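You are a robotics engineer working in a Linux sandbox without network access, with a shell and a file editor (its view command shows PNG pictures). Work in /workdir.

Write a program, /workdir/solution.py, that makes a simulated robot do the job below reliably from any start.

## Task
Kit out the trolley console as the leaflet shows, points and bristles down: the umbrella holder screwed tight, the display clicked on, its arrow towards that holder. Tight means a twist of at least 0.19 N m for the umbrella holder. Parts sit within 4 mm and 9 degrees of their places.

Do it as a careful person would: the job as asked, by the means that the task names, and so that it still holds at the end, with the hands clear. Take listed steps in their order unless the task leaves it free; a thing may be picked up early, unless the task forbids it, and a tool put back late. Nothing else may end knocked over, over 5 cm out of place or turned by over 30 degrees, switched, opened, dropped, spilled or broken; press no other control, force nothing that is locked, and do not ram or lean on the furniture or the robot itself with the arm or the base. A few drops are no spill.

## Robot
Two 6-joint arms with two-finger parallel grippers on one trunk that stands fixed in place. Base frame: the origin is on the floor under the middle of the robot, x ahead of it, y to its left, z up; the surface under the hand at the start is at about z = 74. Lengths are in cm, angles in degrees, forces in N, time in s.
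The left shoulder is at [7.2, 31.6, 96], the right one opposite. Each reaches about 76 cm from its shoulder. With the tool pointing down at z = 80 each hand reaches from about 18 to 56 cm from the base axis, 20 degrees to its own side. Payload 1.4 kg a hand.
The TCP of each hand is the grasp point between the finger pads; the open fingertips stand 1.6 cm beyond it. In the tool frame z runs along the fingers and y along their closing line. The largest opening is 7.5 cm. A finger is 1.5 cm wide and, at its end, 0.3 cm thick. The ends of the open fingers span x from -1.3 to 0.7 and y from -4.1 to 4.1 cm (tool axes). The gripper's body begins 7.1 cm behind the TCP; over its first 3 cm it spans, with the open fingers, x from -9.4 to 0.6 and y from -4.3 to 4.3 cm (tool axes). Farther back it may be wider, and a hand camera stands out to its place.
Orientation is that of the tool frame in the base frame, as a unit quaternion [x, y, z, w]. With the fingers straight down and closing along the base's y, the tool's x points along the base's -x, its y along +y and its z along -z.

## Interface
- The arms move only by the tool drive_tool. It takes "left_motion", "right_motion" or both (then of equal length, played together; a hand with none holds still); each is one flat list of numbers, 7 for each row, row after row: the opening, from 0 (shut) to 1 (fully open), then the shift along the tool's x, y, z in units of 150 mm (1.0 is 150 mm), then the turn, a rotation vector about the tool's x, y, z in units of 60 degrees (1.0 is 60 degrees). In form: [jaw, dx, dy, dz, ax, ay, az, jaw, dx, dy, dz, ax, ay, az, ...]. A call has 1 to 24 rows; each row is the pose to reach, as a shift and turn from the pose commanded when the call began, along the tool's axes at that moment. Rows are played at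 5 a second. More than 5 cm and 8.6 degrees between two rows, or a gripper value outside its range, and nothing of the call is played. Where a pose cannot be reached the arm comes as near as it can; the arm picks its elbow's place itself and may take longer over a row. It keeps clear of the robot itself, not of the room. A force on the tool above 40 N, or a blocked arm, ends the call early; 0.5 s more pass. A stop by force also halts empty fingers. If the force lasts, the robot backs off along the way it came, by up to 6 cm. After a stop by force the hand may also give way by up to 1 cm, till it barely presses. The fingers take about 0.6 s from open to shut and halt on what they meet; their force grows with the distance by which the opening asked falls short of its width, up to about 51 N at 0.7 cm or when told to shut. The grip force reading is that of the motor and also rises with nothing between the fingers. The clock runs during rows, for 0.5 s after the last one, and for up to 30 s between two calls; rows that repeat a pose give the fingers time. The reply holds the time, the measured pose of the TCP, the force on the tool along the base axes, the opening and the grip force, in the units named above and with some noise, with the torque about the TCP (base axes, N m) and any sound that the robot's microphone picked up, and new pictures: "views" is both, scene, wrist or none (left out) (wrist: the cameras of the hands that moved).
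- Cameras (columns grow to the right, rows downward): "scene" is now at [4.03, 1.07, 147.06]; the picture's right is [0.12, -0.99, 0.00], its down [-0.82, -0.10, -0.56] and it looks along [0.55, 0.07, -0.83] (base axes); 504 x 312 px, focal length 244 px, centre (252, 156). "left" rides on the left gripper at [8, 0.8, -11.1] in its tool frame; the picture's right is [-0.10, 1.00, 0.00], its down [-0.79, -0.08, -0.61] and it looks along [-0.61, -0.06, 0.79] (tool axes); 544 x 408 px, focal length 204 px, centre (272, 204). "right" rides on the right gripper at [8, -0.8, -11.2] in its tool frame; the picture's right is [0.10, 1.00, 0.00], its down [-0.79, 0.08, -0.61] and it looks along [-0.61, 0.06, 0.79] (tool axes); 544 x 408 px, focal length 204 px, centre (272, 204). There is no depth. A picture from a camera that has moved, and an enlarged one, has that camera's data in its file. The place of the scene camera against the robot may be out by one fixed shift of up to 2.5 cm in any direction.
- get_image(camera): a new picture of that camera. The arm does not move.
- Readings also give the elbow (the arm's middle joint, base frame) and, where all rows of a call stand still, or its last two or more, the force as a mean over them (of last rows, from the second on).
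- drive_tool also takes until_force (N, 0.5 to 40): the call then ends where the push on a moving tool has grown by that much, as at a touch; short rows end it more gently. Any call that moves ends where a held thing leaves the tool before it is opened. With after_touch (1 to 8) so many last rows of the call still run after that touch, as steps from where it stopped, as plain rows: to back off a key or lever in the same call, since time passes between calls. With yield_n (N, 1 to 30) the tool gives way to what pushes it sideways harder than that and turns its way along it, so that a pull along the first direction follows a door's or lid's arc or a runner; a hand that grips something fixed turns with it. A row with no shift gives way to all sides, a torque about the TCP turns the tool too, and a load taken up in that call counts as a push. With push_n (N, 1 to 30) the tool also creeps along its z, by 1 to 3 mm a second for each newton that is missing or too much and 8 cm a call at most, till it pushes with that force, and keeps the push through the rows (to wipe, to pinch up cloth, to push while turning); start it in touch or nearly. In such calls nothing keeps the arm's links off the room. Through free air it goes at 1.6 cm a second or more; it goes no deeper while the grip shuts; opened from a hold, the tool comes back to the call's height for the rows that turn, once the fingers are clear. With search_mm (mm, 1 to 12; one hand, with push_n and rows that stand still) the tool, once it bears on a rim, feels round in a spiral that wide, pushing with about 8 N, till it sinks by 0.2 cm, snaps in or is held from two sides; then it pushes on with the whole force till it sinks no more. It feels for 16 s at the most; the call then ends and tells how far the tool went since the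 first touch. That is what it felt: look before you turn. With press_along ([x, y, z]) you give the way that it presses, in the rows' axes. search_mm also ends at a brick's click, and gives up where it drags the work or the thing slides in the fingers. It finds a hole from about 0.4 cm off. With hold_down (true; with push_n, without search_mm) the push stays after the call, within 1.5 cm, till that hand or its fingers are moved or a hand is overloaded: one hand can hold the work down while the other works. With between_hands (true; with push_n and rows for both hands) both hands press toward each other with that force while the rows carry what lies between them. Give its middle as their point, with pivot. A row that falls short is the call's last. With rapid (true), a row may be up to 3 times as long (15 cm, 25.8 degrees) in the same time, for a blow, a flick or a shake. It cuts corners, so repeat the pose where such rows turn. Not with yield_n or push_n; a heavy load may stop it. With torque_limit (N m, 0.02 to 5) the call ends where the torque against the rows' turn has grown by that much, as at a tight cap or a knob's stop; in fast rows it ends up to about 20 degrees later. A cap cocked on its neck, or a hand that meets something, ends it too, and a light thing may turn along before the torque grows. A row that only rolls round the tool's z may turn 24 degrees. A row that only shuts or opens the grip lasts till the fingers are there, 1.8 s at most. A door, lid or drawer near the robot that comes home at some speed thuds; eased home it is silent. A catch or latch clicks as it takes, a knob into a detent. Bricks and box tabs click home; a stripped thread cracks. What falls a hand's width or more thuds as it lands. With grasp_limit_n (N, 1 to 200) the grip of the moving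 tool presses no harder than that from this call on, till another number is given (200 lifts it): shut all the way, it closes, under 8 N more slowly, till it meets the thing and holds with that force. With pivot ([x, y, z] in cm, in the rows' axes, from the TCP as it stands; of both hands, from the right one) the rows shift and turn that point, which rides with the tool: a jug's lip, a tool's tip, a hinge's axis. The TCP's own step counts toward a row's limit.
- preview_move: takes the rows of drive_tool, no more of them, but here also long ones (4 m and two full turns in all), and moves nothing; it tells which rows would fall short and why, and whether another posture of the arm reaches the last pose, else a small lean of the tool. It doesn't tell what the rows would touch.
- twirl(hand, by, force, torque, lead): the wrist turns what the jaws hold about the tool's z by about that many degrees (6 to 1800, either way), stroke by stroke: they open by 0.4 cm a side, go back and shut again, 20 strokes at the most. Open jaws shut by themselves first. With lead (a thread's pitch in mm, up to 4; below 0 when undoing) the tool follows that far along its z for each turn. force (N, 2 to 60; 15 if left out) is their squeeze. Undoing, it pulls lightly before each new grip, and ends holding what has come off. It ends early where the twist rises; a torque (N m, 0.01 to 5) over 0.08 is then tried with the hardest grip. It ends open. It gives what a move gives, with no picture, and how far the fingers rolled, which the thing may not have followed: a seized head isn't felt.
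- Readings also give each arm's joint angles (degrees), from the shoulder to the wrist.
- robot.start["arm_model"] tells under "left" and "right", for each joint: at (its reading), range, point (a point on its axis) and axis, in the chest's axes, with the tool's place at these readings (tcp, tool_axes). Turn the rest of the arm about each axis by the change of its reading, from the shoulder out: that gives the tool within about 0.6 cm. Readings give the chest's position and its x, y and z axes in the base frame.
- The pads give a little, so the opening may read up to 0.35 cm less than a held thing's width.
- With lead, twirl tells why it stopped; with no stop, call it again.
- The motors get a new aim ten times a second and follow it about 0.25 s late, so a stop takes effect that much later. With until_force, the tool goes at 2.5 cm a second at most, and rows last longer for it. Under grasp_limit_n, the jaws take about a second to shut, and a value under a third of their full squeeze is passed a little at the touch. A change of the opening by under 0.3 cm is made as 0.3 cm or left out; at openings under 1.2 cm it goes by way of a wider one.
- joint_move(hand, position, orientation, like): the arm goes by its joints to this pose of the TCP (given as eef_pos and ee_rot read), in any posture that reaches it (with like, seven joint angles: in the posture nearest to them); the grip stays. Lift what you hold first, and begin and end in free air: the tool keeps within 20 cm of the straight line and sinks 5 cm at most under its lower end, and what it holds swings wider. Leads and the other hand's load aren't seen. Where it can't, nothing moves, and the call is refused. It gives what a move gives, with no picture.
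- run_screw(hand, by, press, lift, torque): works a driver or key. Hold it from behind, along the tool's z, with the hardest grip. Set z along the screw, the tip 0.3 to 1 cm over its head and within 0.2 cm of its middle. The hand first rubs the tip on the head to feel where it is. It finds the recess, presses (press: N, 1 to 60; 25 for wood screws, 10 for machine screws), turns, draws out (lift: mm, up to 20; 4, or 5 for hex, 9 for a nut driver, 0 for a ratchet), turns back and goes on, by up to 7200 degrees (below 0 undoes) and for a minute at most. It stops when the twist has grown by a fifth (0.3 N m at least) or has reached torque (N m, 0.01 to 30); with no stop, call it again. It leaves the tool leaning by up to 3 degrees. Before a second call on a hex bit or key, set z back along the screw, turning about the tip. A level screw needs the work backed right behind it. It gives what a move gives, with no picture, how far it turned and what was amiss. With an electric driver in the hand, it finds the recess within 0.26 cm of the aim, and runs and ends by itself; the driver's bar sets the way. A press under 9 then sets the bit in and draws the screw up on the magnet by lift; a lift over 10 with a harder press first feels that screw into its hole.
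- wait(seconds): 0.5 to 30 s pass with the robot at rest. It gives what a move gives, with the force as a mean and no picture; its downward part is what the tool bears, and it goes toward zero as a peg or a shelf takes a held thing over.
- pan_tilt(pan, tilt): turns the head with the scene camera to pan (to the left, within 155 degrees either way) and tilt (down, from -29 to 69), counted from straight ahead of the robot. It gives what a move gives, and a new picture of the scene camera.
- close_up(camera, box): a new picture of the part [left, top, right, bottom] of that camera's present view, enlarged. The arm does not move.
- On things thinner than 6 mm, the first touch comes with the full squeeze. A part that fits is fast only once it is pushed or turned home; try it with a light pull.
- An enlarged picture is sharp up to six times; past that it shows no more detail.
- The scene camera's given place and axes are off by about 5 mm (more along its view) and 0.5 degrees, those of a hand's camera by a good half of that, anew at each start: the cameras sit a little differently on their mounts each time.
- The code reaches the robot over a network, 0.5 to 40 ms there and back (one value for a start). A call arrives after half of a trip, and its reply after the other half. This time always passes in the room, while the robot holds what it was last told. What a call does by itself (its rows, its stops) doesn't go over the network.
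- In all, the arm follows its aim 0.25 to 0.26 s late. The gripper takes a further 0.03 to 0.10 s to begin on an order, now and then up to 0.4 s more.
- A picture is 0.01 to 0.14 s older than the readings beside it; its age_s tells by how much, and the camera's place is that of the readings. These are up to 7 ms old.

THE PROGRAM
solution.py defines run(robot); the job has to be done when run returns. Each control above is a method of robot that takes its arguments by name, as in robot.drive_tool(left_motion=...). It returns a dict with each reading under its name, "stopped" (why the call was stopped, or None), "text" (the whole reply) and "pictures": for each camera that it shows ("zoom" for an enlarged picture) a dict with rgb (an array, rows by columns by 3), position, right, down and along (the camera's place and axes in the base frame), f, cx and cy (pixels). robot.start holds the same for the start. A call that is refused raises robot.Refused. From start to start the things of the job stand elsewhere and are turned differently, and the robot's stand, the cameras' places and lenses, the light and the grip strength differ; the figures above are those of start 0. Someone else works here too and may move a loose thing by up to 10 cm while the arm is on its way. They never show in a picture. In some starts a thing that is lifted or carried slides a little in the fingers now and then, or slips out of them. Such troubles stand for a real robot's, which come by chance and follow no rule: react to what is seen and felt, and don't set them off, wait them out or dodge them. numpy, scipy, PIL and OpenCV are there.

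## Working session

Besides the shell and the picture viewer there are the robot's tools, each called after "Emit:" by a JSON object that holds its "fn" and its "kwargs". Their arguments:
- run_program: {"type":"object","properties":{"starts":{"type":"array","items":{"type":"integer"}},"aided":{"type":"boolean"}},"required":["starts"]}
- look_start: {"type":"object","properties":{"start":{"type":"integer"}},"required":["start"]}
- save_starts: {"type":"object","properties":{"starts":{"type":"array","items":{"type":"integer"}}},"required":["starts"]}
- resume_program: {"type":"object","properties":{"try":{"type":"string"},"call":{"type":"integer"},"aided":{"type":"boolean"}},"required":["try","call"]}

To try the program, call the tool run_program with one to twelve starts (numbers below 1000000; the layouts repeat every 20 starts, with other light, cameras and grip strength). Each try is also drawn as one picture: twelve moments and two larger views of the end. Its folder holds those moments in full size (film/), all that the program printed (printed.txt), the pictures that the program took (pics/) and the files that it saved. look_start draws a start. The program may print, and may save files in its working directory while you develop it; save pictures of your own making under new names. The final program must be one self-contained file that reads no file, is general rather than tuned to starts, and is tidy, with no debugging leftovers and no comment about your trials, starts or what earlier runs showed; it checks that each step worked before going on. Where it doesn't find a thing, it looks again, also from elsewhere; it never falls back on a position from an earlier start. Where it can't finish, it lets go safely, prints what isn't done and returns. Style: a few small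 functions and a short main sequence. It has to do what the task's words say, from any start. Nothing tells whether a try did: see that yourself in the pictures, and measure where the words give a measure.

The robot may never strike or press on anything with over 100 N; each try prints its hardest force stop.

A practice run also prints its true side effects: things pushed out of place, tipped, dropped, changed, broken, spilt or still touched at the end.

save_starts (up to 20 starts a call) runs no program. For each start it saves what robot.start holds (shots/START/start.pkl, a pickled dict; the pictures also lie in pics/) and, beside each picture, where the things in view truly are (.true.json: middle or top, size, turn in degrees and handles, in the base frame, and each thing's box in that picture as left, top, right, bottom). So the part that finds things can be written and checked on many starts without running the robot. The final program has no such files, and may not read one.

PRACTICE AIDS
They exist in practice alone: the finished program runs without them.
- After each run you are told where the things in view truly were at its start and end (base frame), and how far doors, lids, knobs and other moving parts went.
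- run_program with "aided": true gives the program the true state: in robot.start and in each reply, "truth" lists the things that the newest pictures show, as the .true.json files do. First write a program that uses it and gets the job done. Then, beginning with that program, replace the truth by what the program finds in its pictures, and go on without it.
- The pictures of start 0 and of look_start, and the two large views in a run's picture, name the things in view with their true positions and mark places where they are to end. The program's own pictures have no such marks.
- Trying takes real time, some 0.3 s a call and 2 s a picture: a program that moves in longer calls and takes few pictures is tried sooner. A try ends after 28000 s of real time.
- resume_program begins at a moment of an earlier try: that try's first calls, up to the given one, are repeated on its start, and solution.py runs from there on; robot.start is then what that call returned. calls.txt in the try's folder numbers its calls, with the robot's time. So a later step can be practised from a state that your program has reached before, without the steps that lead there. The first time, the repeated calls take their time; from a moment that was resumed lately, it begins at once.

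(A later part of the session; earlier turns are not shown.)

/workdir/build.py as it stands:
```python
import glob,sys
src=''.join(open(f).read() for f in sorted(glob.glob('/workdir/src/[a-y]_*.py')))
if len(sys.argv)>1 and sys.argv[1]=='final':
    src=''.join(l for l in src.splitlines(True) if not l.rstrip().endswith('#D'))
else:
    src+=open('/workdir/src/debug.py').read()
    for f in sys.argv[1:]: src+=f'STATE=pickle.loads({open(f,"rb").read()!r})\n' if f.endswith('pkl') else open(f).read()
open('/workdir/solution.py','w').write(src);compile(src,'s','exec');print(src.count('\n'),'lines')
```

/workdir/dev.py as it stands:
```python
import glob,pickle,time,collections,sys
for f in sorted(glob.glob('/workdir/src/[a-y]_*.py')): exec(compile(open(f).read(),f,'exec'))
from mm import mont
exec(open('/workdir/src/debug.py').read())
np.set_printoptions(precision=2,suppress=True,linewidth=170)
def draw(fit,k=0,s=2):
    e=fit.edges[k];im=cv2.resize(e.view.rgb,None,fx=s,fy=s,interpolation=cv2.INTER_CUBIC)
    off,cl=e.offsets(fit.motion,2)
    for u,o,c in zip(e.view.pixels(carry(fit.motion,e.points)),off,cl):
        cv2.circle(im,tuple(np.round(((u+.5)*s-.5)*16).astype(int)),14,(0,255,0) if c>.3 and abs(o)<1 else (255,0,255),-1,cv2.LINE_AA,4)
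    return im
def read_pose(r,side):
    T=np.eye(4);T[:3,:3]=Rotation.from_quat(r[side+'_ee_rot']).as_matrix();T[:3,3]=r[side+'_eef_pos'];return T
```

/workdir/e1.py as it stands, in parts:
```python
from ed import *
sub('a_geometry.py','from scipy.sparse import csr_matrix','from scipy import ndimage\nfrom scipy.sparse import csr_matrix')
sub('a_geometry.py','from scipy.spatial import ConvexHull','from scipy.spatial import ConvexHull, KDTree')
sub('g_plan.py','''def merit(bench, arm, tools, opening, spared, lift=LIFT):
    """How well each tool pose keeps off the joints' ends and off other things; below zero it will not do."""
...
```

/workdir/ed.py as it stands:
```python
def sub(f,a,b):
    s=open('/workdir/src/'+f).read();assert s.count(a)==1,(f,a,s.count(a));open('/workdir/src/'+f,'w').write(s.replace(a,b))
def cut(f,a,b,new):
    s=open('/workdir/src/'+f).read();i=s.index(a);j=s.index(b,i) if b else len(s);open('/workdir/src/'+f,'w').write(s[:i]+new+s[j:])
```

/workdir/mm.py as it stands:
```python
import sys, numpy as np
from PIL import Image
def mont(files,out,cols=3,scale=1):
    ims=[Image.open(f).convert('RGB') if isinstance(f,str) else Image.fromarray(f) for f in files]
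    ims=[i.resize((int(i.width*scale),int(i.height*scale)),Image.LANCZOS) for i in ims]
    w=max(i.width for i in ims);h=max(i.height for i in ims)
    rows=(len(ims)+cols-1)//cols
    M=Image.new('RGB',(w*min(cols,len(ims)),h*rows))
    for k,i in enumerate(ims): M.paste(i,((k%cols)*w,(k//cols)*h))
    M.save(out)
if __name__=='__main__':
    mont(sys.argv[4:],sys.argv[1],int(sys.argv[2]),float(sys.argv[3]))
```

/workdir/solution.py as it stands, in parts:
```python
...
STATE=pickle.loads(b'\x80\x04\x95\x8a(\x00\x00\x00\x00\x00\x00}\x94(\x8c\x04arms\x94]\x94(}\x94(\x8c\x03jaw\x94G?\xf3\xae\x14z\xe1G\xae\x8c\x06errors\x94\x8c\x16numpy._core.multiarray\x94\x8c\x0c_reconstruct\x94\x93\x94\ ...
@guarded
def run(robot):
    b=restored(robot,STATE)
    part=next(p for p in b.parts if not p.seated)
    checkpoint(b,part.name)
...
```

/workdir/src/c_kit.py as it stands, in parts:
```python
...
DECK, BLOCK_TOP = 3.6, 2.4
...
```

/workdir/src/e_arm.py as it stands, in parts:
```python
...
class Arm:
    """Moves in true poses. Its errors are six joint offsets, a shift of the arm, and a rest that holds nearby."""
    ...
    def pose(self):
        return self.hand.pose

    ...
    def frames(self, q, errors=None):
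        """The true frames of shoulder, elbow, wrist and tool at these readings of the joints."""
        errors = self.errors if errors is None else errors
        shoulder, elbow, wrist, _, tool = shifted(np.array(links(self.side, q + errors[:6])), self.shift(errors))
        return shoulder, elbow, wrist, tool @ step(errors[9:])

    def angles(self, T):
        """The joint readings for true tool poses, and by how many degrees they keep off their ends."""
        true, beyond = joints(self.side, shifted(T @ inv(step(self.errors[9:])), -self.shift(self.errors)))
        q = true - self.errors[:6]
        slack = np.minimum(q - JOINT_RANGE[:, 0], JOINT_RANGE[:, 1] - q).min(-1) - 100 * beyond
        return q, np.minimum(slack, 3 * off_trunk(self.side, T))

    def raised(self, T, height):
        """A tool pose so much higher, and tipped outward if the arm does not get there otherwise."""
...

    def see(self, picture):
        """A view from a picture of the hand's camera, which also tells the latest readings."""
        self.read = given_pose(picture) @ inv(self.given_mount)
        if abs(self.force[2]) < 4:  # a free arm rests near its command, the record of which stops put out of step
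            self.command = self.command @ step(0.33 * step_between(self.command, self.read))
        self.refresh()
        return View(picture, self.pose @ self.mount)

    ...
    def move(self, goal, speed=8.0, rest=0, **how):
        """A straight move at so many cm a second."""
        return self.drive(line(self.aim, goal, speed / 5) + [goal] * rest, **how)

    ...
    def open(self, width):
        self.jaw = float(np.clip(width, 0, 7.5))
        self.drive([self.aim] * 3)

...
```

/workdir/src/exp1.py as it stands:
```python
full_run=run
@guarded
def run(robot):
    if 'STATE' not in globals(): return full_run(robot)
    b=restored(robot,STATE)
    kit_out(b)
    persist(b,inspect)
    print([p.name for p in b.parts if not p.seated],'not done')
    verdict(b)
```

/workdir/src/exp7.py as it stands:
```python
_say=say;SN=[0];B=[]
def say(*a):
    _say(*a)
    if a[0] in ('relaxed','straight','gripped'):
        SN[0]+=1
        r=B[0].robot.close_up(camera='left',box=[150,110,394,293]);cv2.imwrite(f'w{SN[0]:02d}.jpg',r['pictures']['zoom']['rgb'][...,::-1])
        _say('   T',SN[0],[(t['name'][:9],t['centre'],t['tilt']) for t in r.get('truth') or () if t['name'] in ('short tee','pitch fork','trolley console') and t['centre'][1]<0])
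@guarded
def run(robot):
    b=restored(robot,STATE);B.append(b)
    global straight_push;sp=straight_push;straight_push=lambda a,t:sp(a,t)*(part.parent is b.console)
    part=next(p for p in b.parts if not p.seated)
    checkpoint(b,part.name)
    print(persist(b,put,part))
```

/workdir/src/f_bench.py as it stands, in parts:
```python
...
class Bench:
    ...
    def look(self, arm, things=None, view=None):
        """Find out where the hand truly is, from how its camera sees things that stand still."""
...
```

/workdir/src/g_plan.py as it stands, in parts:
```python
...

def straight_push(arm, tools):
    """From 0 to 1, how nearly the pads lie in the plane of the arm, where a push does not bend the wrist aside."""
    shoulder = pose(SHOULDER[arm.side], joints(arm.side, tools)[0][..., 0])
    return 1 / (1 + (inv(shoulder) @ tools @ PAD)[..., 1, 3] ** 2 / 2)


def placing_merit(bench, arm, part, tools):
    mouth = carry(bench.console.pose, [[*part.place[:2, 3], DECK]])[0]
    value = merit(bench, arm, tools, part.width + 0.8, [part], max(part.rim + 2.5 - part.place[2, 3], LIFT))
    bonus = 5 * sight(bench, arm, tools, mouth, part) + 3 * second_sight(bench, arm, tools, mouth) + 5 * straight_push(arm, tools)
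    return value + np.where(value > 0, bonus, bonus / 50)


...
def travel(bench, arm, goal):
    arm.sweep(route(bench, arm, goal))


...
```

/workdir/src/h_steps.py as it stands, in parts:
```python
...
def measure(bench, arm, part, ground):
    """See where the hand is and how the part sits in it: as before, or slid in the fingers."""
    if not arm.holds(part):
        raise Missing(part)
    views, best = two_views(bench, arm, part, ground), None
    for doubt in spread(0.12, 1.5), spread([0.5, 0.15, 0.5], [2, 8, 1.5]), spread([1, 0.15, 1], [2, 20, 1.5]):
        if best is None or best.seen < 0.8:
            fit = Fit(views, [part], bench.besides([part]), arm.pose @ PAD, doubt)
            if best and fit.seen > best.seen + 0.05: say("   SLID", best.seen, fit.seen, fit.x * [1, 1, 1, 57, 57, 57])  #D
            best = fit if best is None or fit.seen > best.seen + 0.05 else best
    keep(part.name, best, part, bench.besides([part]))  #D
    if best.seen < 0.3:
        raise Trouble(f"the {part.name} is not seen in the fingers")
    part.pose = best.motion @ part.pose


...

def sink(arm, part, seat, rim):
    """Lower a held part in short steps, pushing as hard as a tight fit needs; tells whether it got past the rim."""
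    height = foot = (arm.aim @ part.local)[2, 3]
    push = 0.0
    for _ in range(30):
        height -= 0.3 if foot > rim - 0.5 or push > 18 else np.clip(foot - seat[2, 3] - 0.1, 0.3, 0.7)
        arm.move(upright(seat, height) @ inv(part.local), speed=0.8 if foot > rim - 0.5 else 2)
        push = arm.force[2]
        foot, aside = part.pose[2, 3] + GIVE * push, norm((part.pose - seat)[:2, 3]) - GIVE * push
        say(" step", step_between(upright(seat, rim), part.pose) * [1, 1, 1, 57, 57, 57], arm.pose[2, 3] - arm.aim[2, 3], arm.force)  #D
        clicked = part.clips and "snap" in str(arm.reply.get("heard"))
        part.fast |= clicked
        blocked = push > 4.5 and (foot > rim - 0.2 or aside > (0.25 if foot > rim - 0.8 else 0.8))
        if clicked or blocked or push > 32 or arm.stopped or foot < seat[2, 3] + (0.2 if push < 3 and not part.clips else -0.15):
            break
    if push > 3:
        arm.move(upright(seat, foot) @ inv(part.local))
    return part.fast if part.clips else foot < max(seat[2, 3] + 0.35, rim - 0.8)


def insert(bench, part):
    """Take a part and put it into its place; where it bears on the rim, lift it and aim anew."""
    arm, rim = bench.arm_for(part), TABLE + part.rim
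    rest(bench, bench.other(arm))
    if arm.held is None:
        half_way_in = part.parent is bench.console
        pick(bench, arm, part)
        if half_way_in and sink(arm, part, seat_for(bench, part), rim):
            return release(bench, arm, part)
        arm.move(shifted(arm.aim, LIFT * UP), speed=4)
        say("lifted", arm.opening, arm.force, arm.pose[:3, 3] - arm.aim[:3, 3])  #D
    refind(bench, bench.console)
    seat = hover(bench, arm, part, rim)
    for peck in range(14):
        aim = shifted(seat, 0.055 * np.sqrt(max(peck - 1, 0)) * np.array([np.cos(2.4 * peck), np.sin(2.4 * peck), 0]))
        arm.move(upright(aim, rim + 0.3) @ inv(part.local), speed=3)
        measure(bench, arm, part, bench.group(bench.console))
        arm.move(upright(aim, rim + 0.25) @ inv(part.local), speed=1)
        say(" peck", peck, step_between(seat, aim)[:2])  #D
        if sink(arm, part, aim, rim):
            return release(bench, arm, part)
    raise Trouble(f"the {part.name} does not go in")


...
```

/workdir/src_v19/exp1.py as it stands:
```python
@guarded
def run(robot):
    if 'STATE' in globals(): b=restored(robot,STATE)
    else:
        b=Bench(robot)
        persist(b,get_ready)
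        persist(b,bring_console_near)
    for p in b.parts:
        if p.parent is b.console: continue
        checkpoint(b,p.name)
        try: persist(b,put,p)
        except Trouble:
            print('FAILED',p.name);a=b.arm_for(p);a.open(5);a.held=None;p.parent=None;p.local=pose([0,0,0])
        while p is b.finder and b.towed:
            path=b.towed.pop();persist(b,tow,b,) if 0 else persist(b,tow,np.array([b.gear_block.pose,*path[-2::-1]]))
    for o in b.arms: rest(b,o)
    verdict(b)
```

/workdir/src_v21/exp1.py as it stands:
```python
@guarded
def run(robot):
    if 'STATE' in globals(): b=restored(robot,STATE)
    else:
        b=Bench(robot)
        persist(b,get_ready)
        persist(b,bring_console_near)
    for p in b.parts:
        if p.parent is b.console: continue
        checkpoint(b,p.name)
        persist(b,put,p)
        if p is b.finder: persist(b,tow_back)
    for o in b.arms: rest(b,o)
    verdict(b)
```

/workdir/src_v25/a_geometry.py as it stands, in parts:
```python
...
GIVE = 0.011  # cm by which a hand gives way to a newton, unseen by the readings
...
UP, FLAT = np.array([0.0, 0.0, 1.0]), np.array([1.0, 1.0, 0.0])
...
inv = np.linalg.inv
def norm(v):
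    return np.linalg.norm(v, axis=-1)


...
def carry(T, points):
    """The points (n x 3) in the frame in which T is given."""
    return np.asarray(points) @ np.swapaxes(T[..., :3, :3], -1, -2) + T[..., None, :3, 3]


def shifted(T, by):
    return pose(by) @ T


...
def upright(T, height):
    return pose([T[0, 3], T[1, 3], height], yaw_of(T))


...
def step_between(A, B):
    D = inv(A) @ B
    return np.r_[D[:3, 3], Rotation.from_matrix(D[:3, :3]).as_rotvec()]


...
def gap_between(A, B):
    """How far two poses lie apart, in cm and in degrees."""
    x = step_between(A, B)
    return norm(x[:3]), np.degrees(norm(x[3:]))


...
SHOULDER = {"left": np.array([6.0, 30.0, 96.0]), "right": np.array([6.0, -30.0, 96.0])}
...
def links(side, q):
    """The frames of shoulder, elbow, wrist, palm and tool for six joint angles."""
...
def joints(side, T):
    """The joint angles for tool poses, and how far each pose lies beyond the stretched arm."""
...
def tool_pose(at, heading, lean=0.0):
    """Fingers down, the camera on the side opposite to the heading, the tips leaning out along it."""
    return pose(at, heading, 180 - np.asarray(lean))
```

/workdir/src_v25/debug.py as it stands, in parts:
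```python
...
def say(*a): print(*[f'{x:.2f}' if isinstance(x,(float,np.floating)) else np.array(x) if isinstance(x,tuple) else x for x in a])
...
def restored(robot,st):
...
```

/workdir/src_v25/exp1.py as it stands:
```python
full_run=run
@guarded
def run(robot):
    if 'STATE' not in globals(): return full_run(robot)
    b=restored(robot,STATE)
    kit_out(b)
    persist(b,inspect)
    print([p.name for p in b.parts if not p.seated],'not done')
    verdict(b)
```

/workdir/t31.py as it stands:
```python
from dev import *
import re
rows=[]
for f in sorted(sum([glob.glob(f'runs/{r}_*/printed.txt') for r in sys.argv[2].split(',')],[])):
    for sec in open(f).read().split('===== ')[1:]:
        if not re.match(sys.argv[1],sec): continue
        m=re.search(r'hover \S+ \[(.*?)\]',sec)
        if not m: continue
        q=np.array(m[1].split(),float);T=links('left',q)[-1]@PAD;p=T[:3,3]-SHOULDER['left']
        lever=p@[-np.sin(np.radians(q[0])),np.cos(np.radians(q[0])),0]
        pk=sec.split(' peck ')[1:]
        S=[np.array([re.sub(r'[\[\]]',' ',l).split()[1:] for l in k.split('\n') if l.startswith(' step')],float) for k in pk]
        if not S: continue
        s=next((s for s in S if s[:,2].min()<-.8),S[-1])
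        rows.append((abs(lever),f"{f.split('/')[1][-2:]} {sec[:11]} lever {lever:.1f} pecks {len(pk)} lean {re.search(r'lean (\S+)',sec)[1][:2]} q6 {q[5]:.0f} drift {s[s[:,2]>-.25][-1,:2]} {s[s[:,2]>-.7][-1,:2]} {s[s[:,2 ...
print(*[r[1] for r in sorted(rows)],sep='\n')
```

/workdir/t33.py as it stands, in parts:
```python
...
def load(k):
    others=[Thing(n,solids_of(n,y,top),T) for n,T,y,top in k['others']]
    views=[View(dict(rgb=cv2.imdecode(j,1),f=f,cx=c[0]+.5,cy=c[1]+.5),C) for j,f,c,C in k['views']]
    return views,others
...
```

Emit:
{"fn": "resume_program", "kwargs": {"try": "025_start52", "call": 649}}

```text
start 52: the program ran to its end; ended at 921 s after 67 calls; force stops 0; side effects: tc tee4 is still touched; picture: runs/031_start52/film.png
truly, at the start (base frame, cm): trolley console middle [52.1, -15.9, 76.4], turned -150.0 degrees; match ball middle [63.8, 15.6, 78.0], turned -152.0 degrees; match ball middle [57.9, 26.5, 78.0], turned -102.0 degrees; match ball middle [60.8, 21.1, 78.0], turned -52.0 degrees; long tee middle [42.9, 18.9, 77.9], turned -62.0 degrees; long tee middle [47.1, 11.1, 77.9], turned -62.0 degrees; long tee middle [49.2, 7.3, 77.9], turned -62.0 degrees; long tee middle [49.0, 17.2, 77.9], turned -62.0 degrees; short tee middle [45.0, 15.0, 77.1], turned -62.0 degrees; short tee middle [46.9, 21.0, 77.1], turned -62.0 degrees; score pencil middle [51.0, 13.3, 78.9], turned -62.0 degrees; marker pen middle [53.2, 9.4, 79.2], turned -62.0 degrees; marker chip middle [57.0, 13.9, 76.4], turned -62.0 degrees; marker chip middle [52.7, 21.9, 76.4], turned -62.0 degrees; pitch fork middle [49.3, -37.9, 78.2], turned -86.0 degrees; groove cleaner middle [49.6, -42.9, 78.9], turned -86.0 degrees
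truly, at the end (base frame, cm): trolley console middle [44.9, -6.6, 77.6], turned -113.0 degrees; match ball middle [43.8, 4.5, 80.2], turned 167.0 degrees; match ball middle [48.8, 2.4, 80.2], turned -169.0 degrees; match ball middle [53.7, 0.3, 80.2], turned -118.0 degrees; long tee middle [42.9, 18.9, 77.9], turned -62.0 degrees; long tee middle [47.1, 11.1, 77.9], turned -62.0 degrees; long tee middle [49.2, 7.3, 77.9], turned -62.0 degrees; short tee middle [45.0, 14.9, 81.3], turned -61.0 degrees; score pencil middle [47.8, -2.2, 80.8], turned 172.0 degrees; marker pen middle [51.4, -4.0, 81.2], turned -158.0 degrees; marker chip middle [43.4, -2.2, 79.4], turned -113.0 degrees; marker chip middle [41.1, -7.7, 78.9], turned -114.0 degrees; pitch fork middle [35.0, -14.8, 78.7], turned -113.0 degrees; groove cleaner middle [39.3, -12.4, 79.8], turned -97.0 degrees; laser finder middle [46.3, -8.8, 80.9], turned -113.0 degrees; score card middle [50.4, -11.0, 81.3], turned -113.0 degrees
```

```bash
cd /workdir && W=120 X='route|look|brace|refind|reach' N=90 ./pt 52 "short tee 1" 031; python3 t31.py 'short tee 1' 031
```

```text
===== short tee 1 call 650 clock 852.50
short tee 1 heading 90 lean 30.00 merit 123.95
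 [201] waiting short tee 1 .92 31 [-. -. . .26 .05 .]
gripped .98 58.40
 [204] short tee 1 .88 56 [-.03 .01 -. -.1 -.08 .02]
lifted .98 [. .8 -2.3] [-.06 -.01 -.16]
hover 30.09 [-58.44 59.07 58.87 31.05 3.58 9.58]
 [207] short tee 1 .88 91 [.02 -.01 -.01 -.08 .51 .07]
 [209] short tee 1 .84 88 [.01 -.01 -.02 -.04 .39 .07]
 peck 0 [. .]
 step [.01 -. .01 -.05 .21 -.1] .06 [.1 -1.1 1.2]
 step [.04 -.09 -.35 -.15 .15 -.12] -.00 [-4.2 8.3 -.5]
 step [.03 -.06 -.39 -.05 .21 -.1] .26 [.6 -1. 1.9]
 step [. -.03 -.54 -.05 .21 -.1] .41 [1.1 .1 6.]
 step [-.03 .1 -.63 .24 .21 -.06] .62 [-1.1 1.4 6.5]
 step [-.06 1.01 -.87 2.09 .34 -.08] 1.06 [-.6 .1 8.]
Trouble: things are not where they were
console [.64 .4 .3 .36 .36 .3] [.43 .23]
console [.64 .4 .3 .36 .36 .3] [.21 .43]
console [.64 .4 .3 .36 .36 .3] [.17 .14]
console [.64 .4 .3 .36 .36 .3] [.17 .11]
Trouble: the console is not to be seen
console [.65 .41 .32 .36 .36 .3] [.43 .23]
console [.65 .41 .32 .36 .36 .3] [.19 .43]
console [.65 .41 .32 .36 .36 .3] [.18 .11]
console [.65 .41 .32 .36 .36 .3] [.17 .14]
Trouble: the console is not to be seen
console [.64 .4 .32 .37 .35 .31] [.43 .23]
console [.64 .4 .32 .37 .35 .31] [.21 .44]
console [.64 .4 .32 .37 .35 .31] [.17 .14]
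console [.64 .4 .32 .37 .35 .31] [.17 .11]
Trouble: the console is not to be seen
False
real 103.81 cpu 15.98 pics 33
 
52 short tee 1 lever -0.4 pecks 1 lean 30 q6 10 drift [ 0.01 -0.  ] [-0.03  0.1 ] [-0.06  1.01] F@0 5 8 8 8 8
```

```bash
cd /workdir && cat > src/exp8.py <<'EOF'
LOG=[]
_drive=Arm.drive
def drive(self,poses,**how):
    r=_drive(self,poses,**how);LOG.append((self.side,self.command,self.read,self.force,self.moment,self.reply[self.side+'_joint angles'] if self.side+'_joint angles' in self.reply else None,bool(r)));return r
Arm.drive=drive
@guarded
def run(robot):
    b=restored(robot,STATE)
    a=b.left;a.jaw=0
    for at,h,lean in (((-6,0,0),0,10),((-6,0,0),0,35),((-6,0,0),50,30)):
        p=carry(b.tee_block.pose,[[0,4,BLOCK_TOP]])[0];out=p-SHOULDER['left']
        T=tool_pose(p,np.degrees(np.arctan2(out[1],out[0]))+h,lean)@pose([0,0,-1.7])
        if a.angles(T)[1]<3: print('skip',lean);continue
        travel(b,a,a.raised(T,2));b.look(a)
        for z in np.r_[np.arange(.5,-4,-.3)]:
            a.move(shifted(T,z*UP),speed=1)
            say(z,step_between(T,a.pose)*[1,1,1,57,57,57],a.force,a.moment)
            if a.force[2]>20: break
        a.move(a.raised(T,2))
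    pickle.dump(LOG,open('log.pkl','wb'))
EOF
python3 build.py runs/025_start52/cp649.pkl src/exp8.py; tail -3 runs/031*/calls.txt | cut -c1-300
```

```text
1643 lines
714 920.5 s close_up
715 921.0 s close_up
716 921.3 s close_up
```

Emit:
{"fn": "resume_program", "kwargs": {"try": "025_start52", "call": 649}}

```text
start 52: the program ran to its end; ended at 903 s after 40 calls; force stops 0; side effects: none; picture: runs/032_start52/film.png
truly, at the start (base frame, cm): trolley console middle [52.1, -15.9, 76.4], turned -150.0 degrees; match ball middle [63.8, 15.6, 78.0], turned -152.0 degrees; match ball middle [57.9, 26.5, 78.0], turned -102.0 degrees; match ball middle [60.8, 21.1, 78.0], turned -52.0 degrees; long tee middle [42.9, 18.9, 77.9], turned -62.0 degrees; long tee middle [47.1, 11.1, 77.9], turned -62.0 degrees; long tee middle [49.2, 7.3, 77.9], turned -62.0 degrees; long tee middle [49.0, 17.2, 77.9], turned -62.0 degrees; short tee middle [45.0, 15.0, 77.1], turned -62.0 degrees; short tee middle [46.9, 21.0, 77.1], turned -62.0 degrees; score pencil middle [51.0, 13.3, 78.9], turned -62.0 degrees; marker pen middle [53.2, 9.4, 79.2], turned -62.0 degrees; marker chip middle [57.0, 13.9, 76.4], turned -62.0 degrees; marker chip middle [52.7, 21.9, 76.4], turned -62.0 degrees; pitch fork middle [49.3, -37.9, 78.2], turned -86.0 degrees; groove cleaner middle [49.6, -42.9, 78.9], turned -86.0 degrees
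truly, at the end (base frame, cm): trolley console middle [43.5, -11.2, 76.4], turned -94.0 degrees; match ball middle [39.0, -0.7, 78.1], turned -169.0 degrees; match ball middle [44.3, -1.1, 78.1], turned -149.0 degrees; match ball middle [49.6, -1.4, 78.1], turned -36.0 degrees; long tee middle [49.0, 17.1, 77.9], turned -62.0 degrees; short tee middle [46.9, 21.0, 77.1], turned -62.0 degrees; score pencil middle [45.2, -5.6, 79.2], turned -170.0 degrees; marker pen middle [48.9, -6.1, 79.6], turned -139.0 degrees; marker chip middle [40.9, -7.0, 78.0], turned -95.0 degrees; marker chip middle [40.3, -13.0, 78.0], turned -95.0 degrees; pitch fork middle [36.7, -21.9, 78.6], turned -94.0 degrees; groove cleaner middle [40.2, -18.2, 79.4], turned -74.0 degrees; laser finder middle [45.6, -12.4, 79.9], turned -94.0 degrees; score card middle [50.3, -13.1, 80.3], turned -94.0 degrees; distance display middle [43.2, -21.6, 78.5], turned -94.0 degrees; umbrella holder middle [48.5, -22.2, 82.4], turned -34.0 degrees
```

```bash
cd /workdir && ./lg 52 032 | head -40; cat > t35.py <<'EOF'
from dev import *
L=pickle.load(open(sys.argv[1],'rb'));D=[];Tq=[]
for side,c,r,f,m,_,st in L:
    q=joints(side,r)[0];qc=joints(side,c)[0];T=links(side,q)[-1]
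    J=np.array([np.r_[T[:3,:3]@x[:3]/100,T[:3,:3]@x[3:]] for x in [step_between(T,links(side,q+np.degrees(e)*1e-4)[-1])*1e4 for e in np.eye(6)]])
    D.append(np.radians(q-qc));Tq.append(J@np.r_[f,m])
D,Tq=np.array(D),np.array(Tq)
for i in range(6):
    p=np.polyfit(D[:,i],Tq[:,i],1);print(i+1,p,np.std(Tq[:,i]-np.polyval(p,D[:,i])).round(3),Tq[:,i].min().round(2),Tq[:,i].max().round(2))
EOF
python3 t35.py runs/032*/log.pkl
```

```text
route 1 58.04 [3.5 3.5 3.5 3.5 3.5 3.5 3.5 3.5 2.61 2.26]
 [200] look .77 413 [-.11 -.15 .18 -.27 .21 .3]
.50 [.06 -.02 -.42 .06 .17 .19] [4.6 -.8 .2] [-.01 .04 .01]
.20 [.08 .01 -.17 .06 .17 .19] [7.8 -1.7 1.9] [-.02 . .04]
-.10 [.13 .02 -.12 .06 .17 .19] [7. -1.2 5.6] [-.05 -.02 -.01]
-.40 [.15 -.01 -.07 .06 .17 .19] [5. -1.1 6.5] [. . .02]
-.70 [.16 . .02 .07 .28 .19] [-7.1 1.1 6.9] [-.03 .03 .02]
-1.00 [.17 .01 .05 .07 .28 .19] [-3.5 -.2 9.5] [-.03 .03 -.02]
-1.30 [.23 . .13 .07 .28 .19] [4. -1. 14.4] [. .12 -.02]
-1.60 [.27 -.04 .17 -.05 .29 .2] [-2.1 .9 16.1] [-.03 .1 -.06]
-1.90 [.27 .01 .23 .06 .17 .19] [2.4 .1 20.8] [-.04 .21 -.04]
route 1 4.81 [2.26 2.31 2.48 2.78 3.15 3.47 3.5 3.15 2.67 2.42]
 [201] look .76 468 [.14 .09 .02 .01 .13 -.09]
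.50 [-.35 -.01 -.51 -.1 .09 .14] [5.3 -.9 -.1] [.03 .01 .03]
.20 [-.16 -.06 -.32 -.1 .09 .15] [.3 .6 2.1] [. .06 -.04]
-.10 [-.18 -.02 -.19 -.13 -.06 .06] [-4. .4 4.2] [. .05 -.01]
-.40 [-.27 -.05 -.03 -.12 -.52 .19] [-5.8 1.6 5.9] [.03 .03 -.01]
-.70 [-.42 -.06 .13 -.07 -1. .07] [-7.8 2.4 13.1] [-.01 .15 -.06]
-1.00 [-.58 -.03 .32 -.1 -1.61 .12] [-3.1 .8 11.7] [.02 .11 .04]
-1.30 [-.78 -.03 .53 -.16 -2.22 .05] [-7.4 1.9 15.] [-.02 .16 -.04]
-1.60 [-.97 -.02 .75 -.09 -3.06 .07] [-6. 1.7 16.7] [-.01 .15 -.04]
-1.90 [-1.18 -.05 .92 -.12 -3.67 .11] [-8.3 1.6 18.4] [. .12 .]
-2.20 [-1.41 -.11 1.15 -.05 -4.5 .12] [-6.6 .2 19.7] [.04 .14 .]
-2.50 [-1.67 -.03 1.4 -.17 -5.48 -.02] [-4.1 1.6 18.] [-.07 .16 -.04]
-2.80 [-1.86 -.02 1.61 -.09 -6.25 .] [-9.3 2.9 22.7] [-.07 .11 -.02]
route 1 4.88 [2.42 2.46 2.58 2.78 3.03 3.33 3.45 3.18 2.68 2.44]
 [202] look .73 321 [.01 .03 .05 .01 -.32 .23]
.50 [-.28 -.06 -.59 -.03 .49 .] [-.9 . 1.5] [-.01 .05 -.03]
.20 [-.12 -.01 -.3 .11 .43 -.04] [.1 .8 .4] [-.03 .04 -.03]
-.10 [-.12 .02 -.19 -.06 .22 -.02] [-1.1 .1 5.5] [-.05 .03 .03]
-.40 [-.1 .02 -.15 -.23 .03 .03] [-.3 -.7 7.6] [-.03 .11 .]
-.70 [-.15 .11 -.03 -.39 -.15 .07] [-.9 -.6 11.1] [-.07 .05 -.02]
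-1.00 [-.12 .13 .02 -.65 -.57 .45] [-3.7 -1.9 14.6] [-.07 .08 .03]
-1.30 [-.07 .16 .11 -.75 -.61 .48] [-4.7 -.7 19.2] [-.1 .06 .]
-1.60 [-. .17 .16 -.84 -.9 .62] [-8.2 -.9 22.9] [-.09 .11 .03]
real 46.75 cpu 1.19 pics 3
 
1 [122.78   0.03] 0.415 -1.37 0.51
2 [325.86  -0.18] 1.688 -10.69 1.43
3 [85.17 -1.47] 1.669 -5.7 2.49
4 [ 9.02 -0.17] 0.88 -1.96 2.5
5 [10.77 -0.05] 0.094 -0.41 0.16
6 [4.64 0.02] 0.045 -0.06 0.19
```

```bash
cd /workdir && python3 - <<'EOF'
from ed import *
cut('h_steps.py','def sink(','def insert(','''def sink(arm, part, seat, rim):
    """Lower a held part in short steps, pushing as hard as a tight fit needs; tells whether it got past the rim."""
    height = foot = (arm.aim @ part.local)[2, 3]
    push = 0.0
    for _ in range(40):
        freely = foot < rim - 0.5 and push < 3
        height -= np.clip(foot - seat[2, 3] - 0.1, 0.3, 0.7) if freely else 0.3
        arm.move(arm.braced(upright(seat, height) @ inv(part.local), (push > 3) * min(push + 2, 18)), speed=2 if freely else 0.8)
        push = arm.force[2]
        foot, aside = part.pose[2, 3] + GIVE * push, norm((part.pose - seat)[:2, 3])
        say(" step", step_between(upright(seat, rim), part.pose) * [1, 1, 1, 57, 57, 57], gap_between(arm.pose, arm.aim)[1], arm.force)  #D
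        clicked = part.clips and "snap" in str(arm.reply.get("heard"))
        part.fast |= clicked
        blocked = push > (4.5 if foot > rim - 0.2 or aside > 1.2 else 32) or arm.stopped
        if clicked or blocked or foot < seat[2, 3] + (0.2 if push < 3 and not part.clips else -0.15):
            break
    if push > 3:
        arm.move(upright(seat, foot) @ inv(part.local))
    return part.fast if part.clips else foot < rim - 0.4


''')
sub('e_arm.py','''    def see(self''','''    def braced(self, T, push):
        """The aim that keeps the soft wrist at a tool pose while the fingers push down so hard."""
        q = self.angles(T)[0]
        lever = np.degrees(self.frames(q + np.eye(6))[-1][:, 2, 3] - T[2, 3]) / 100
        return self.frames(q - np.clip(WRIST_GIVE * lever * push, -10, 10))[-1]

    def see(self''')
sub('a_geometry.py','TIGHT =','''WRIST_GIVE = np.array([0, 0, 0, 5.7, 5.7, 5.7])  # degrees for a N m
TIGHT =''')
s=open('src/exp7.py').read()
s=s.replace("a[0] in ('relaxed','straight','gripped')","a[0] in ('relaxed',' step')").replace("global straight_push;sp=straight_push;straight_push=lambda a,t:sp(a,t)*(part.parent is b.console)","").replace("('short tee','pitch fork','trolley console')","('short tee',)").replace("    _say(*a)\n","    _say(*a)\n")
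open('src/exp7.py','w').write(s)
EOF
grep -n "def line" -A6 src/e_arm.py; python3 build.py runs/025_start43/cp610.pkl src/exp7.py
```

```text
160:def line(start, goal, spacing):
161-    """Poses on the straight way from one pose to another."""
162-    far, turn = gap_between(start, goal)
163-    count = int(max(far / spacing, turn / min(7, 4 * spacing))) + 1
164-    return [start @ step(step_between(start, goal) * k / count) for k in range(1, count + 1)]
1645 lines
```

Emit:
{"fn": "resume_program", "kwargs": {"try": "025_start43", "call": 610, "aided": true}}

```text
start 43: the program ran to its end; ended at 837 s after 58 calls; force stops 0; side effects: none; picture: runs/033_start43/film.png
truly, at the start (base frame, cm): trolley console middle [64.1, -7.3, 76.4], turned -162.0 degrees; match ball middle [61.0, 12.2, 78.0], turned 172.0 degrees; match ball middle [62.7, 24.5, 78.0], turned -138.0 degrees; match ball middle [61.9, 18.3, 78.0], turned -88.0 degrees; long tee middle [46.1, 27.1, 77.9], turned -98.0 degrees; long tee middle [44.9, 18.4, 77.9], turned -98.0 degrees; long tee middle [44.3, 14.0, 77.9], turned -98.0 degrees; long tee middle [49.9, 22.1, 77.9], turned -98.0 degrees; short tee middle [45.5, 22.7, 77.1], turned -98.0 degrees; short tee middle [50.5, 26.5, 77.1], turned -98.0 degrees; score pencil middle [49.3, 17.9, 78.9], turned -98.0 degrees; marker pen middle [48.8, 13.4, 79.2], turned -98.0 degrees; marker chip middle [54.5, 14.8, 76.4], turned -98.0 degrees; marker chip middle [55.7, 23.7, 76.4], turned -98.0 degrees; pitch fork middle [47.4, -31.9, 78.2], turned -81.0 degrees; groove cleaner middle [48.1, -36.9, 78.9], turned -81.0 degrees
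truly, at the end (base frame, cm): trolley console middle [48.6, -4.6, 76.4], turned -94.0 degrees; match ball middle [43.9, 5.9, 78.1], turned -140.0 degrees; short tee middle [41.4, -12.6, 77.5], turned -140.0 degrees; score pencil middle [50.2, 0.7, 79.3], turned -34.0 degrees; marker pen middle [54.0, 0.4, 79.6], turned -50.0 degrees; marker chip middle [46.0, -0.5, 78.0], turned -95.0 degrees; marker chip middle [45.5, -6.5, 78.0], turned -94.0 degrees; pitch fork middle [41.7, -15.4, 78.6], turned 84.0 degrees; groove cleaner middle [45.2, -11.6, 79.4], turned -22.0 degrees; laser finder middle [50.7, -5.8, 79.9], turned -94.0 degrees; score card middle [55.5, -6.5, 80.3], turned -95.0 degrees; distance display middle [48.2, -15.0, 78.5], turned -94.0 degrees; umbrella holder middle [53.6, -15.6, 82.4], turned -19.0 degrees; gear block middle [57.2, -36.4, 75.2], turned -88.0 degrees; tee block middle [54.1, 19.3, 75.2], turned -98.0 degrees
```

```bash
cd /workdir && W=120 X='route|look|brace|refind|reach' N=70 ./pt 43 "short tee 1" 033 | sed -z "s/\n T [0-9]* \[('short tee',/ /g"
```

```text
===== short tee 1 call 611 clock 783.30
short tee 1 heading 90 lean 30.00 merit 123.28
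 [200] waiting short tee 1 .91 31 [-.01 . -. -. -.16 .02]
gripped .97 53.90
 SLID .80 .85 [-.05 -.06 .11 -.38 -7.92 .1]
 [203] short tee 1 .85 52 [-.05 -.06 .11 -.38 -7.92 .1]
lifted .97 [-.2 -.1 -1.8] [-.02 .01 -.09]
hover -.49 [-49.3 65.03 45.35 50.4 .32 .96]
 SLID .60 .85 [.04 . -.08 -.46 8.22 .09]
 [206] short tee 1 .85 111 [.04 . -.08 -.46 8.22 .09]
 [208] short tee 1 .81 97 [-. -.05 -.02 -.46 .24 .28]
 peck 0 [-. .]
 step [.02 -.16 -.11 -.22 .07 -.02] .23 [.6 .4 -.3]  [41.2, -12.5, 80.2], 0)]
 step [-. -.1 -.25 .03 .07 -.02] .07 [3.3 -5.3 .6]  [41.3, -12.6, 80.1], 1)]
 step [-.01 -.15 -.41 -.11 .09 .1] .17 [-2.9 3. 3.7]  [41.3, -12.5, 80.0], 1)]
 step [.05 -.17 -.52 -.17 .05 -.29] 2.57 [1.8 -2.3 5.]  [41.3, -12.6, 79.9], 0)]
 step [.05 -.2 -.62 -.17 .05 -.29] 3.19 [.4 -2.1 7.4]  [41.3, -12.6, 79.9], 1)]
 step [-.05 -.2 -.81 -.12 -.04 -.32] 4.38 [-2. .7 7.5]  [41.3, -12.6, 79.7], 1)]
 step [-.07 -.21 -1. -.01 -.03 -.2] 4.53 [1.5 -2.2 11.8]  [41.3, -12.6, 79.6], 1)]
 step [-.02 -.33 -1.09 -.44 .05 -.24] 6.15 [1.3 -1.6 12.1]  [41.3, -12.6, 79.5], 1)]
 step [-.07 -.34 -1.36 -.21 .15 -.26] 6.52 [-.3 -.1 13.2]  [41.3, -12.6, 79.4], 1)]
 step [-. -.37 -1.59 -.39 .19 -.2] 6.86 [.5 -.5 13.7]  [41.3, -12.6, 79.1], 1)]
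 step [-.08 -.4 -1.84 -.86 .1 -.18] 6.63 [-1.9 . 13.9]  [41.3, -12.6, 78.9], 0)]
 step [-.09 -.42 -2.15 -.59 .1 -.23] 7.00 [.7 -1.1 13.6]  [41.3, -12.6, 78.6], 1)]
 step [-.08 -.44 -2.51 -.86 .1 -.18] 6.58 [-1.1 2.3 12.5]  [41.4, -12.6, 78.2], 0)]
 step [-.03 -.36 -2.91 -.95 .1 -.34] 5.98 [-1.2 1.7 13.6]  [41.4, -12.6, 77.8], 0)]
 step [-.09 -.38 -3.19 -.59 .1 -.23] 6.86 [-.1 -1.6 13.6]  [41.4, -12.6, 77.5], 0)]
 [210] seated short tee 1 .88 57 [-. -.01 .04 .57 -.09 -.11]
 [211] raised short tee 1 .51 64 [-.01 -.01 -.12 .45 -.25 -.1]
 [212] raised short tee 1 .50 77 [. -.01 .09 .5 .22 -.18]
 [213] raised short tee 1 .47 84 [-.01 -.01 -.11 .65 .4 -.23]
True
real 69.43 cpu 3.68 pics 27
 
```

```bash
cd /workdir && python3 - <<'EOF'
from ed import *
cut('g_plan.py','def straight_push(','def placing_merit(','')
sub('g_plan.py',' + 5 * straight_push(arm, tools)','')
sub('h_steps.py','not part.clips else -0.15','not part.clips else -0.4')
sub('h_steps.py','best.seen < 0.8:','best.seen < (0.8 if arm.held else 0.5):')
EOF
python3 build.py runs/025_start43/cp610.pkl src/exp7.py
```

```text
1639 lines
```

Emit:
{"fn": "resume_program", "kwargs": {"try": "025_start43", "call": 610, "aided": true}}

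```text
start 43: the program ran to its end; ended at 842 s after 67 calls; force stops 0; side effects: none; picture: runs/034_start43/film.png
truly, at the start (base frame, cm): trolley console middle [64.1, -7.3, 76.4], turned -162.0 degrees; match ball middle [61.0, 12.2, 78.0], turned 172.0 degrees; match ball middle [62.7, 24.5, 78.0], turned -138.0 degrees; match ball middle [61.9, 18.3, 78.0], turned -88.0 degrees; long tee middle [46.1, 27.1, 77.9], turned -98.0 degrees; long tee middle [44.9, 18.4, 77.9], turned -98.0 degrees; long tee middle [44.3, 14.0, 77.9], turned -98.0 degrees; long tee middle [49.9, 22.1, 77.9], turned -98.0 degrees; short tee middle [45.5, 22.7, 77.1], turned -98.0 degrees; short tee middle [50.5, 26.5, 77.1], turned -98.0 degrees; score pencil middle [49.3, 17.9, 78.9], turned -98.0 degrees; marker pen middle [48.8, 13.4, 79.2], turned -98.0 degrees; marker chip middle [54.5, 14.8, 76.4], turned -98.0 degrees; marker chip middle [55.7, 23.7, 76.4], turned -98.0 degrees; pitch fork middle [47.4, -31.9, 78.2], turned -81.0 degrees; groove cleaner middle [48.1, -36.9, 78.9], turned -81.0 degrees
truly, at the end (base frame, cm): trolley console middle [48.6, -4.6, 76.4], turned -94.0 degrees; match ball middle [43.9, 5.9, 78.1], turned -140.0 degrees; match ball middle [49.3, 5.4, 78.1], turned -89.0 degrees; short tee middle [41.4, -12.6, 77.5], turned -169.0 degrees; score pencil middle [50.2, 0.7, 79.3], turned -34.0 degrees; marker chip middle [46.0, -0.5, 78.0], turned -95.0 degrees; marker chip middle [45.5, -6.5, 78.0], turned -94.0 degrees; pitch fork middle [41.7, -15.4, 78.6], turned 84.0 degrees; groove cleaner middle [45.2, -11.6, 79.4], turned -22.0 degrees; laser finder middle [50.7, -5.8, 79.9], turned -94.0 degrees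; score card middle [55.5, -6.5, 80.3], turned -95.0 degrees; distance display middle [48.2, -15.0, 78.5], turned -94.0 degrees; umbrella holder middle [53.6, -15.6, 82.4], turned -19.0 degrees; gear block middle [57.2, -36.4, 75.2], turned -88.0 degrees; tee block middle [54.1, 19.3, 75.2], turned -98.0 degrees
```

```bash
cd /workdir && W=120 X='route|look|brace|refind|reach' N=70 ./pt 43 "short tee 1" 034 | sed -z "s/\n T [0-9]* \[('short tee',/ /g"; python3 build.py runs/025_start52/cp649.pkl src/exp7.py
```

```text
===== short tee 1 call 611 clock 783.30
short tee 1 heading 90 lean 30.00 merit 122.70
 [200] waiting short tee 1 .92 31 [-.01 . -. .01 -.14 .02]
gripped .97 53.60
 [203] short tee 1 .79 60 [. -.05 -. -.43 -.08 .24]
lifted .97 [.2 -.5 -2.1] [-.02 .03 -.11]
hover 27.63 [-46.66 59.18 58.48 39.72 15.85 30.14]
 [206] short tee 1 .74 95 [-.03 -.03 .04 -.41 -.12 .25]
 [208] short tee 1 .75 97 [-. -.01 .02 -.2 .14 .12]
 peck 0 [. .]
 step [.03 -.12 -.03 -.2 .3 .04] .37 [1.5 -1. .2]  [41.3, -12.5, 80.2], 1)]
 step [.01 -.19 -.27 -.31 .21 .09] .39 [-3.4 3.5 -.1]  [41.2, -12.5, 80.0], 1)]
 step [.02 -.11 -.32 -.21 .25 .2] .38 [3.9 -3. 4.9]  [41.3, -12.6, 79.9], 1)]
 step [.06 -.11 -.45 .09 .12 -.01] 2.89 [4.1 -3.9 8.]  [41.3, -12.6, 79.9], 1)]
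 step [. -.17 -.64 -.07 .09 .15] 3.95 [3.1 -2.6 9.]  [41.3, -12.6, 79.8], 1)]
 step [-.04 -.22 -.77 -.07 .09 .15] 4.35 [2.6 -2.5 10.]  [41.3, -12.6, 79.7], 1)]
 step [.03 -.2 -.92 -.24 .13 .07] 4.61 [-4.1 3. 11.5]  [41.3, -12.6, 79.6], 1)]
 step [-.04 -.28 -1.12 -.31 .04 .13] 5.11 [.3 -1. 13.4]  [41.3, -12.6, 79.4], 1)]
 step [.01 -.28 -1.3 -.38 .12 .16] 5.83 [1.6 -1.8 13.1]  [41.3, -12.6, 79.2], 1)]
 step [-. -.29 -1.59 -.38 .12 .16] 5.71 [-4.1 2.1 13.6]  [41.3, -12.6, 79.0], 1)]
 step [-.01 -.31 -1.9 -.3 .19 .18] 6.01 [1.8 -1.9 13.]  [41.3, -12.6, 78.7], 1)]
 step [.06 -.25 -2.13 -.4 .1 .23] 5.64 [-2.1 1.7 13.4]  [41.3, -12.6, 78.4], 1)]
 step [.06 -.26 -2.52 -.5 .05 .12] 5.70 [-.6 1.3 13.1]  [41.3, -12.6, 78.1], 1)]
 step [.11 -.22 -2.91 -.5 .05 .12] 5.58 [-2.8 3.1 13.6]  [41.3, -12.6, 77.7], 1)]
 step [.04 -.27 -3.06 -.38 .12 .16] 5.91 [-.7 .3 14.7]  [41.3, -12.6, 77.5], 1)]
 step [.14 -.26 -3.15 -.48 .07 .05] 6.25 [-.2 .8 19.2]  [41.3, -12.6, 77.5], 1)]
 step [.09 -.32 -3.23 -.59 -.19 .14] 6.60 [-.1 1.3 22.8]  [41.4, -12.6, 77.5], 1)]
 step [.12 -.42 -3.38 -.85 -.27 .2] 6.32 [-1.7 2. 23.2]  [41.4, -12.6, 77.5], 1)]
 step [.22 -.42 -3.55 -.8 -.5 .13] 6.33 [-2.7 3.8 26.1]  [41.4, -12.6, 77.5], 1)]
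 [210] seated short tee 1 .86 59 [.01 -. .12 -.18 -.07 -.01]
 [211] raised short tee 1 .57 61 [.01 . -.02 -.03 .21 .01]
 [212] raised short tee 1 .50 68 [. -.01 -.02 -.7 -.2 .]
 [213] raised short tee 1 .47 82 [.01 -.01 -.01 -.77 .2 .02]
True
real 71.45 cpu 3.81 pics 31
 
1639 lines
```

Emit:
{"fn": "resume_program", "kwargs": {"try": "025_start52", "call": 649, "aided": true}}

```text
start 52: the program ran to its end; ended at 909 s after 64 calls; force stops 0; side effects: none; picture: runs/035_start52/film.png
truly, at the start (base frame, cm): trolley console middle [52.1, -15.9, 76.4], turned -150.0 degrees; match ball middle [63.8, 15.6, 78.0], turned -152.0 degrees; match ball middle [57.9, 26.5, 78.0], turned -102.0 degrees; match ball middle [60.8, 21.1, 78.0], turned -52.0 degrees; long tee middle [42.9, 18.9, 77.9], turned -62.0 degrees; long tee middle [47.1, 11.1, 77.9], turned -62.0 degrees; long tee middle [49.2, 7.3, 77.9], turned -62.0 degrees; long tee middle [49.0, 17.2, 77.9], turned -62.0 degrees; short tee middle [45.0, 15.0, 77.1], turned -62.0 degrees; short tee middle [46.9, 21.0, 77.1], turned -62.0 degrees; score pencil middle [51.0, 13.3, 78.9], turned -62.0 degrees; marker pen middle [53.2, 9.4, 79.2], turned -62.0 degrees; marker chip middle [57.0, 13.9, 76.4], turned -62.0 degrees; marker chip middle [52.7, 21.9, 76.4], turned -62.0 degrees; pitch fork middle [49.3, -37.9, 78.2], turned -86.0 degrees; groove cleaner middle [49.6, -42.9, 78.9], turned -86.0 degrees
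truly, at the end (base frame, cm): trolley console middle [43.5, -11.2, 76.4], turned -94.0 degrees; match ball middle [39.0, -0.7, 78.1], turned -169.0 degrees; short tee middle [36.4, -19.2, 77.5], turned -169.0 degrees; marker chip middle [40.9, -7.0, 78.0], turned -95.0 degrees; marker chip middle [40.3, -13.0, 78.0], turned -95.0 degrees; pitch fork middle [36.7, -21.9, 78.6], turned -94.0 degrees; groove cleaner middle [40.2, -18.2, 79.4], turned -74.0 degrees; laser finder middle [45.6, -12.4, 79.9], turned -94.0 degrees; score card middle [50.3, -13.1, 80.3], turned -94.0 degrees; distance display middle [43.2, -21.6, 78.5], turned -94.0 degrees; umbrella holder middle [48.5, -22.2, 82.4], turned -34.0 degrees; gear block middle [58.9, -43.5, 75.2], turned -90.0 degrees; tee block middle [54.0, 17.4, 75.2], turned -62.0 degrees
```

```bash
cd /workdir && W=120 X='route|look|brace|refind|reach' N=70 ./pt 52 "short tee 1" 035 | sed -z "s/\n T [0-9]* \[('short tee',/ /g"
```

```text
===== short tee 1 call 650 clock 852.50
short tee 1 heading 90 lean 30.00 merit 122.62
 [201] waiting short tee 1 .93 30 [-. -. -. .24 .08 .01]
gripped .98 58.40
 [204] short tee 1 .86 56 [-.03 .04 -. .08 -.02 -.07]
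lifted .98 [1.2 .7 -1.3] [-.01 -.04 -.12]
hover 27.24 [-57.29 60.75 55.54 34.53 10.73 24.08]
 [207] short tee 1 .80 81 [.02 -.03 -.02 .25 .45 -.09]
 [209] short tee 1 .85 80 [.01 .01 -.02 .12 .48 -.04]
 peck 0 [. .]
 step [.01 .04 .09 .03 -.01 -.23] .23 [-1.5 1.9 .7]  [36.3, -19.3, 80.5], 1)]
 step [.03 .04 -.21 -.04 .04 -.05] .07 [-2.3 4.8 -.2]  [36.3, -19.3, 80.2], 1)]
 step [-.03 -.05 -.43 -.04 .03 -.05] .07 [-1.8 2.4 2.5]  [36.3, -19.3, 80.0], 1)]
 step [-.01 -.04 -.56 -.04 .03 -.05] .07 [1. -1.3 4.4]  [36.3, -19.2, 79.9], 1)]
 step [. -.19 -.78 -.18 .17 .15] 2.72 [2.7 -3. 5.7]  [36.3, -19.2, 79.7], 1)]
 step [-.03 -.23 -.94 -.46 .12 .13] 3.01 [-2.9 5.6 5.6]  [36.3, -19.2, 79.6], 0)]
 step [-.02 -.25 -1.05 -.46 -.01 .02] 2.95 [.7 -1.5 9.4]  [36.3, -19.2, 79.5], 0)]
 step [.03 -.27 -1.4 -.37 .05 .04] 4.74 [.7 -1.2 9.3]  [36.3, -19.2, 79.2], 0)]
 step [-.01 -.29 -1.62 -.37 .05 .04] 4.70 [.3 -1.4 10.2]  [36.3, -19.2, 79.0], 0)]
 step [-.01 -.3 -1.96 -.51 .19 .24] 4.99 [.7 -2. 9.1]  [36.3, -19.2, 78.7], 0)]
 step [-.03 -.26 -2.32 -.59 .12 .22] 4.40 [-1.6 3. 9.5]  [36.3, -19.2, 78.3], 0)]
 step [-.01 -.3 -2.62 -.44 .1 .22] 4.72 [-.4 -1.9 9.4]  [36.3, -19.2, 78.0], 0)]
 step [-.03 -.29 -2.79 -.44 .1 .22] 4.67 [.4 .1 10.1]  [36.3, -19.2, 77.9], 0)]
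 step [-. -.32 -3.17 -.53 .17 .31] 4.91 [-3.2 6.3 8.6]  [36.3, -19.2, 77.5], 0)]
 step [.01 -.24 -3.18 -.35 .17 .23] 4.42 [1.5 -.9 14.4]  [36.3, -19.2, 77.5], 0)]
 step [.07 -.34 -3.3 -.55 .05 .11] 6.80 [.7 -1.5 15.]  [36.3, -19.2, 77.5], 0)]
 step [-. -.42 -3.37 -.79 -.04 .26] 6.80 [-.4 .2 18.6]  [36.3, -19.2, 77.5], 1)]
 step [.05 -.4 -3.49 -.59 .12 .22] 7.47 [-.1 .3 21.6]  [36.3, -19.2, 77.5], 1)]
 [211] seated short tee 1 .77 51 [-.01 .01 .09 -.45 -.34 -.09]
 [212] raised short tee 1 .47 58 [-.01 .01 .02 -.03 -.08 -.12]
 [213] raised short tee 1 .42 67 [-.01 .02 -.12 .43 -.33 -.13]
 [214] raised short tee 1 .40 76 [-.01 .02 -. .48 .46 -.06]
True
real 72.46 cpu 3.34 pics 30
 
```

```bash
cd /workdir && python3 build.py src/exp1.py && df -h . | tail -1 && du -sh runs
```

```text
1633 lines
/dev/vda        252G  7.0G   75G   9% /
5.6G	runs
```

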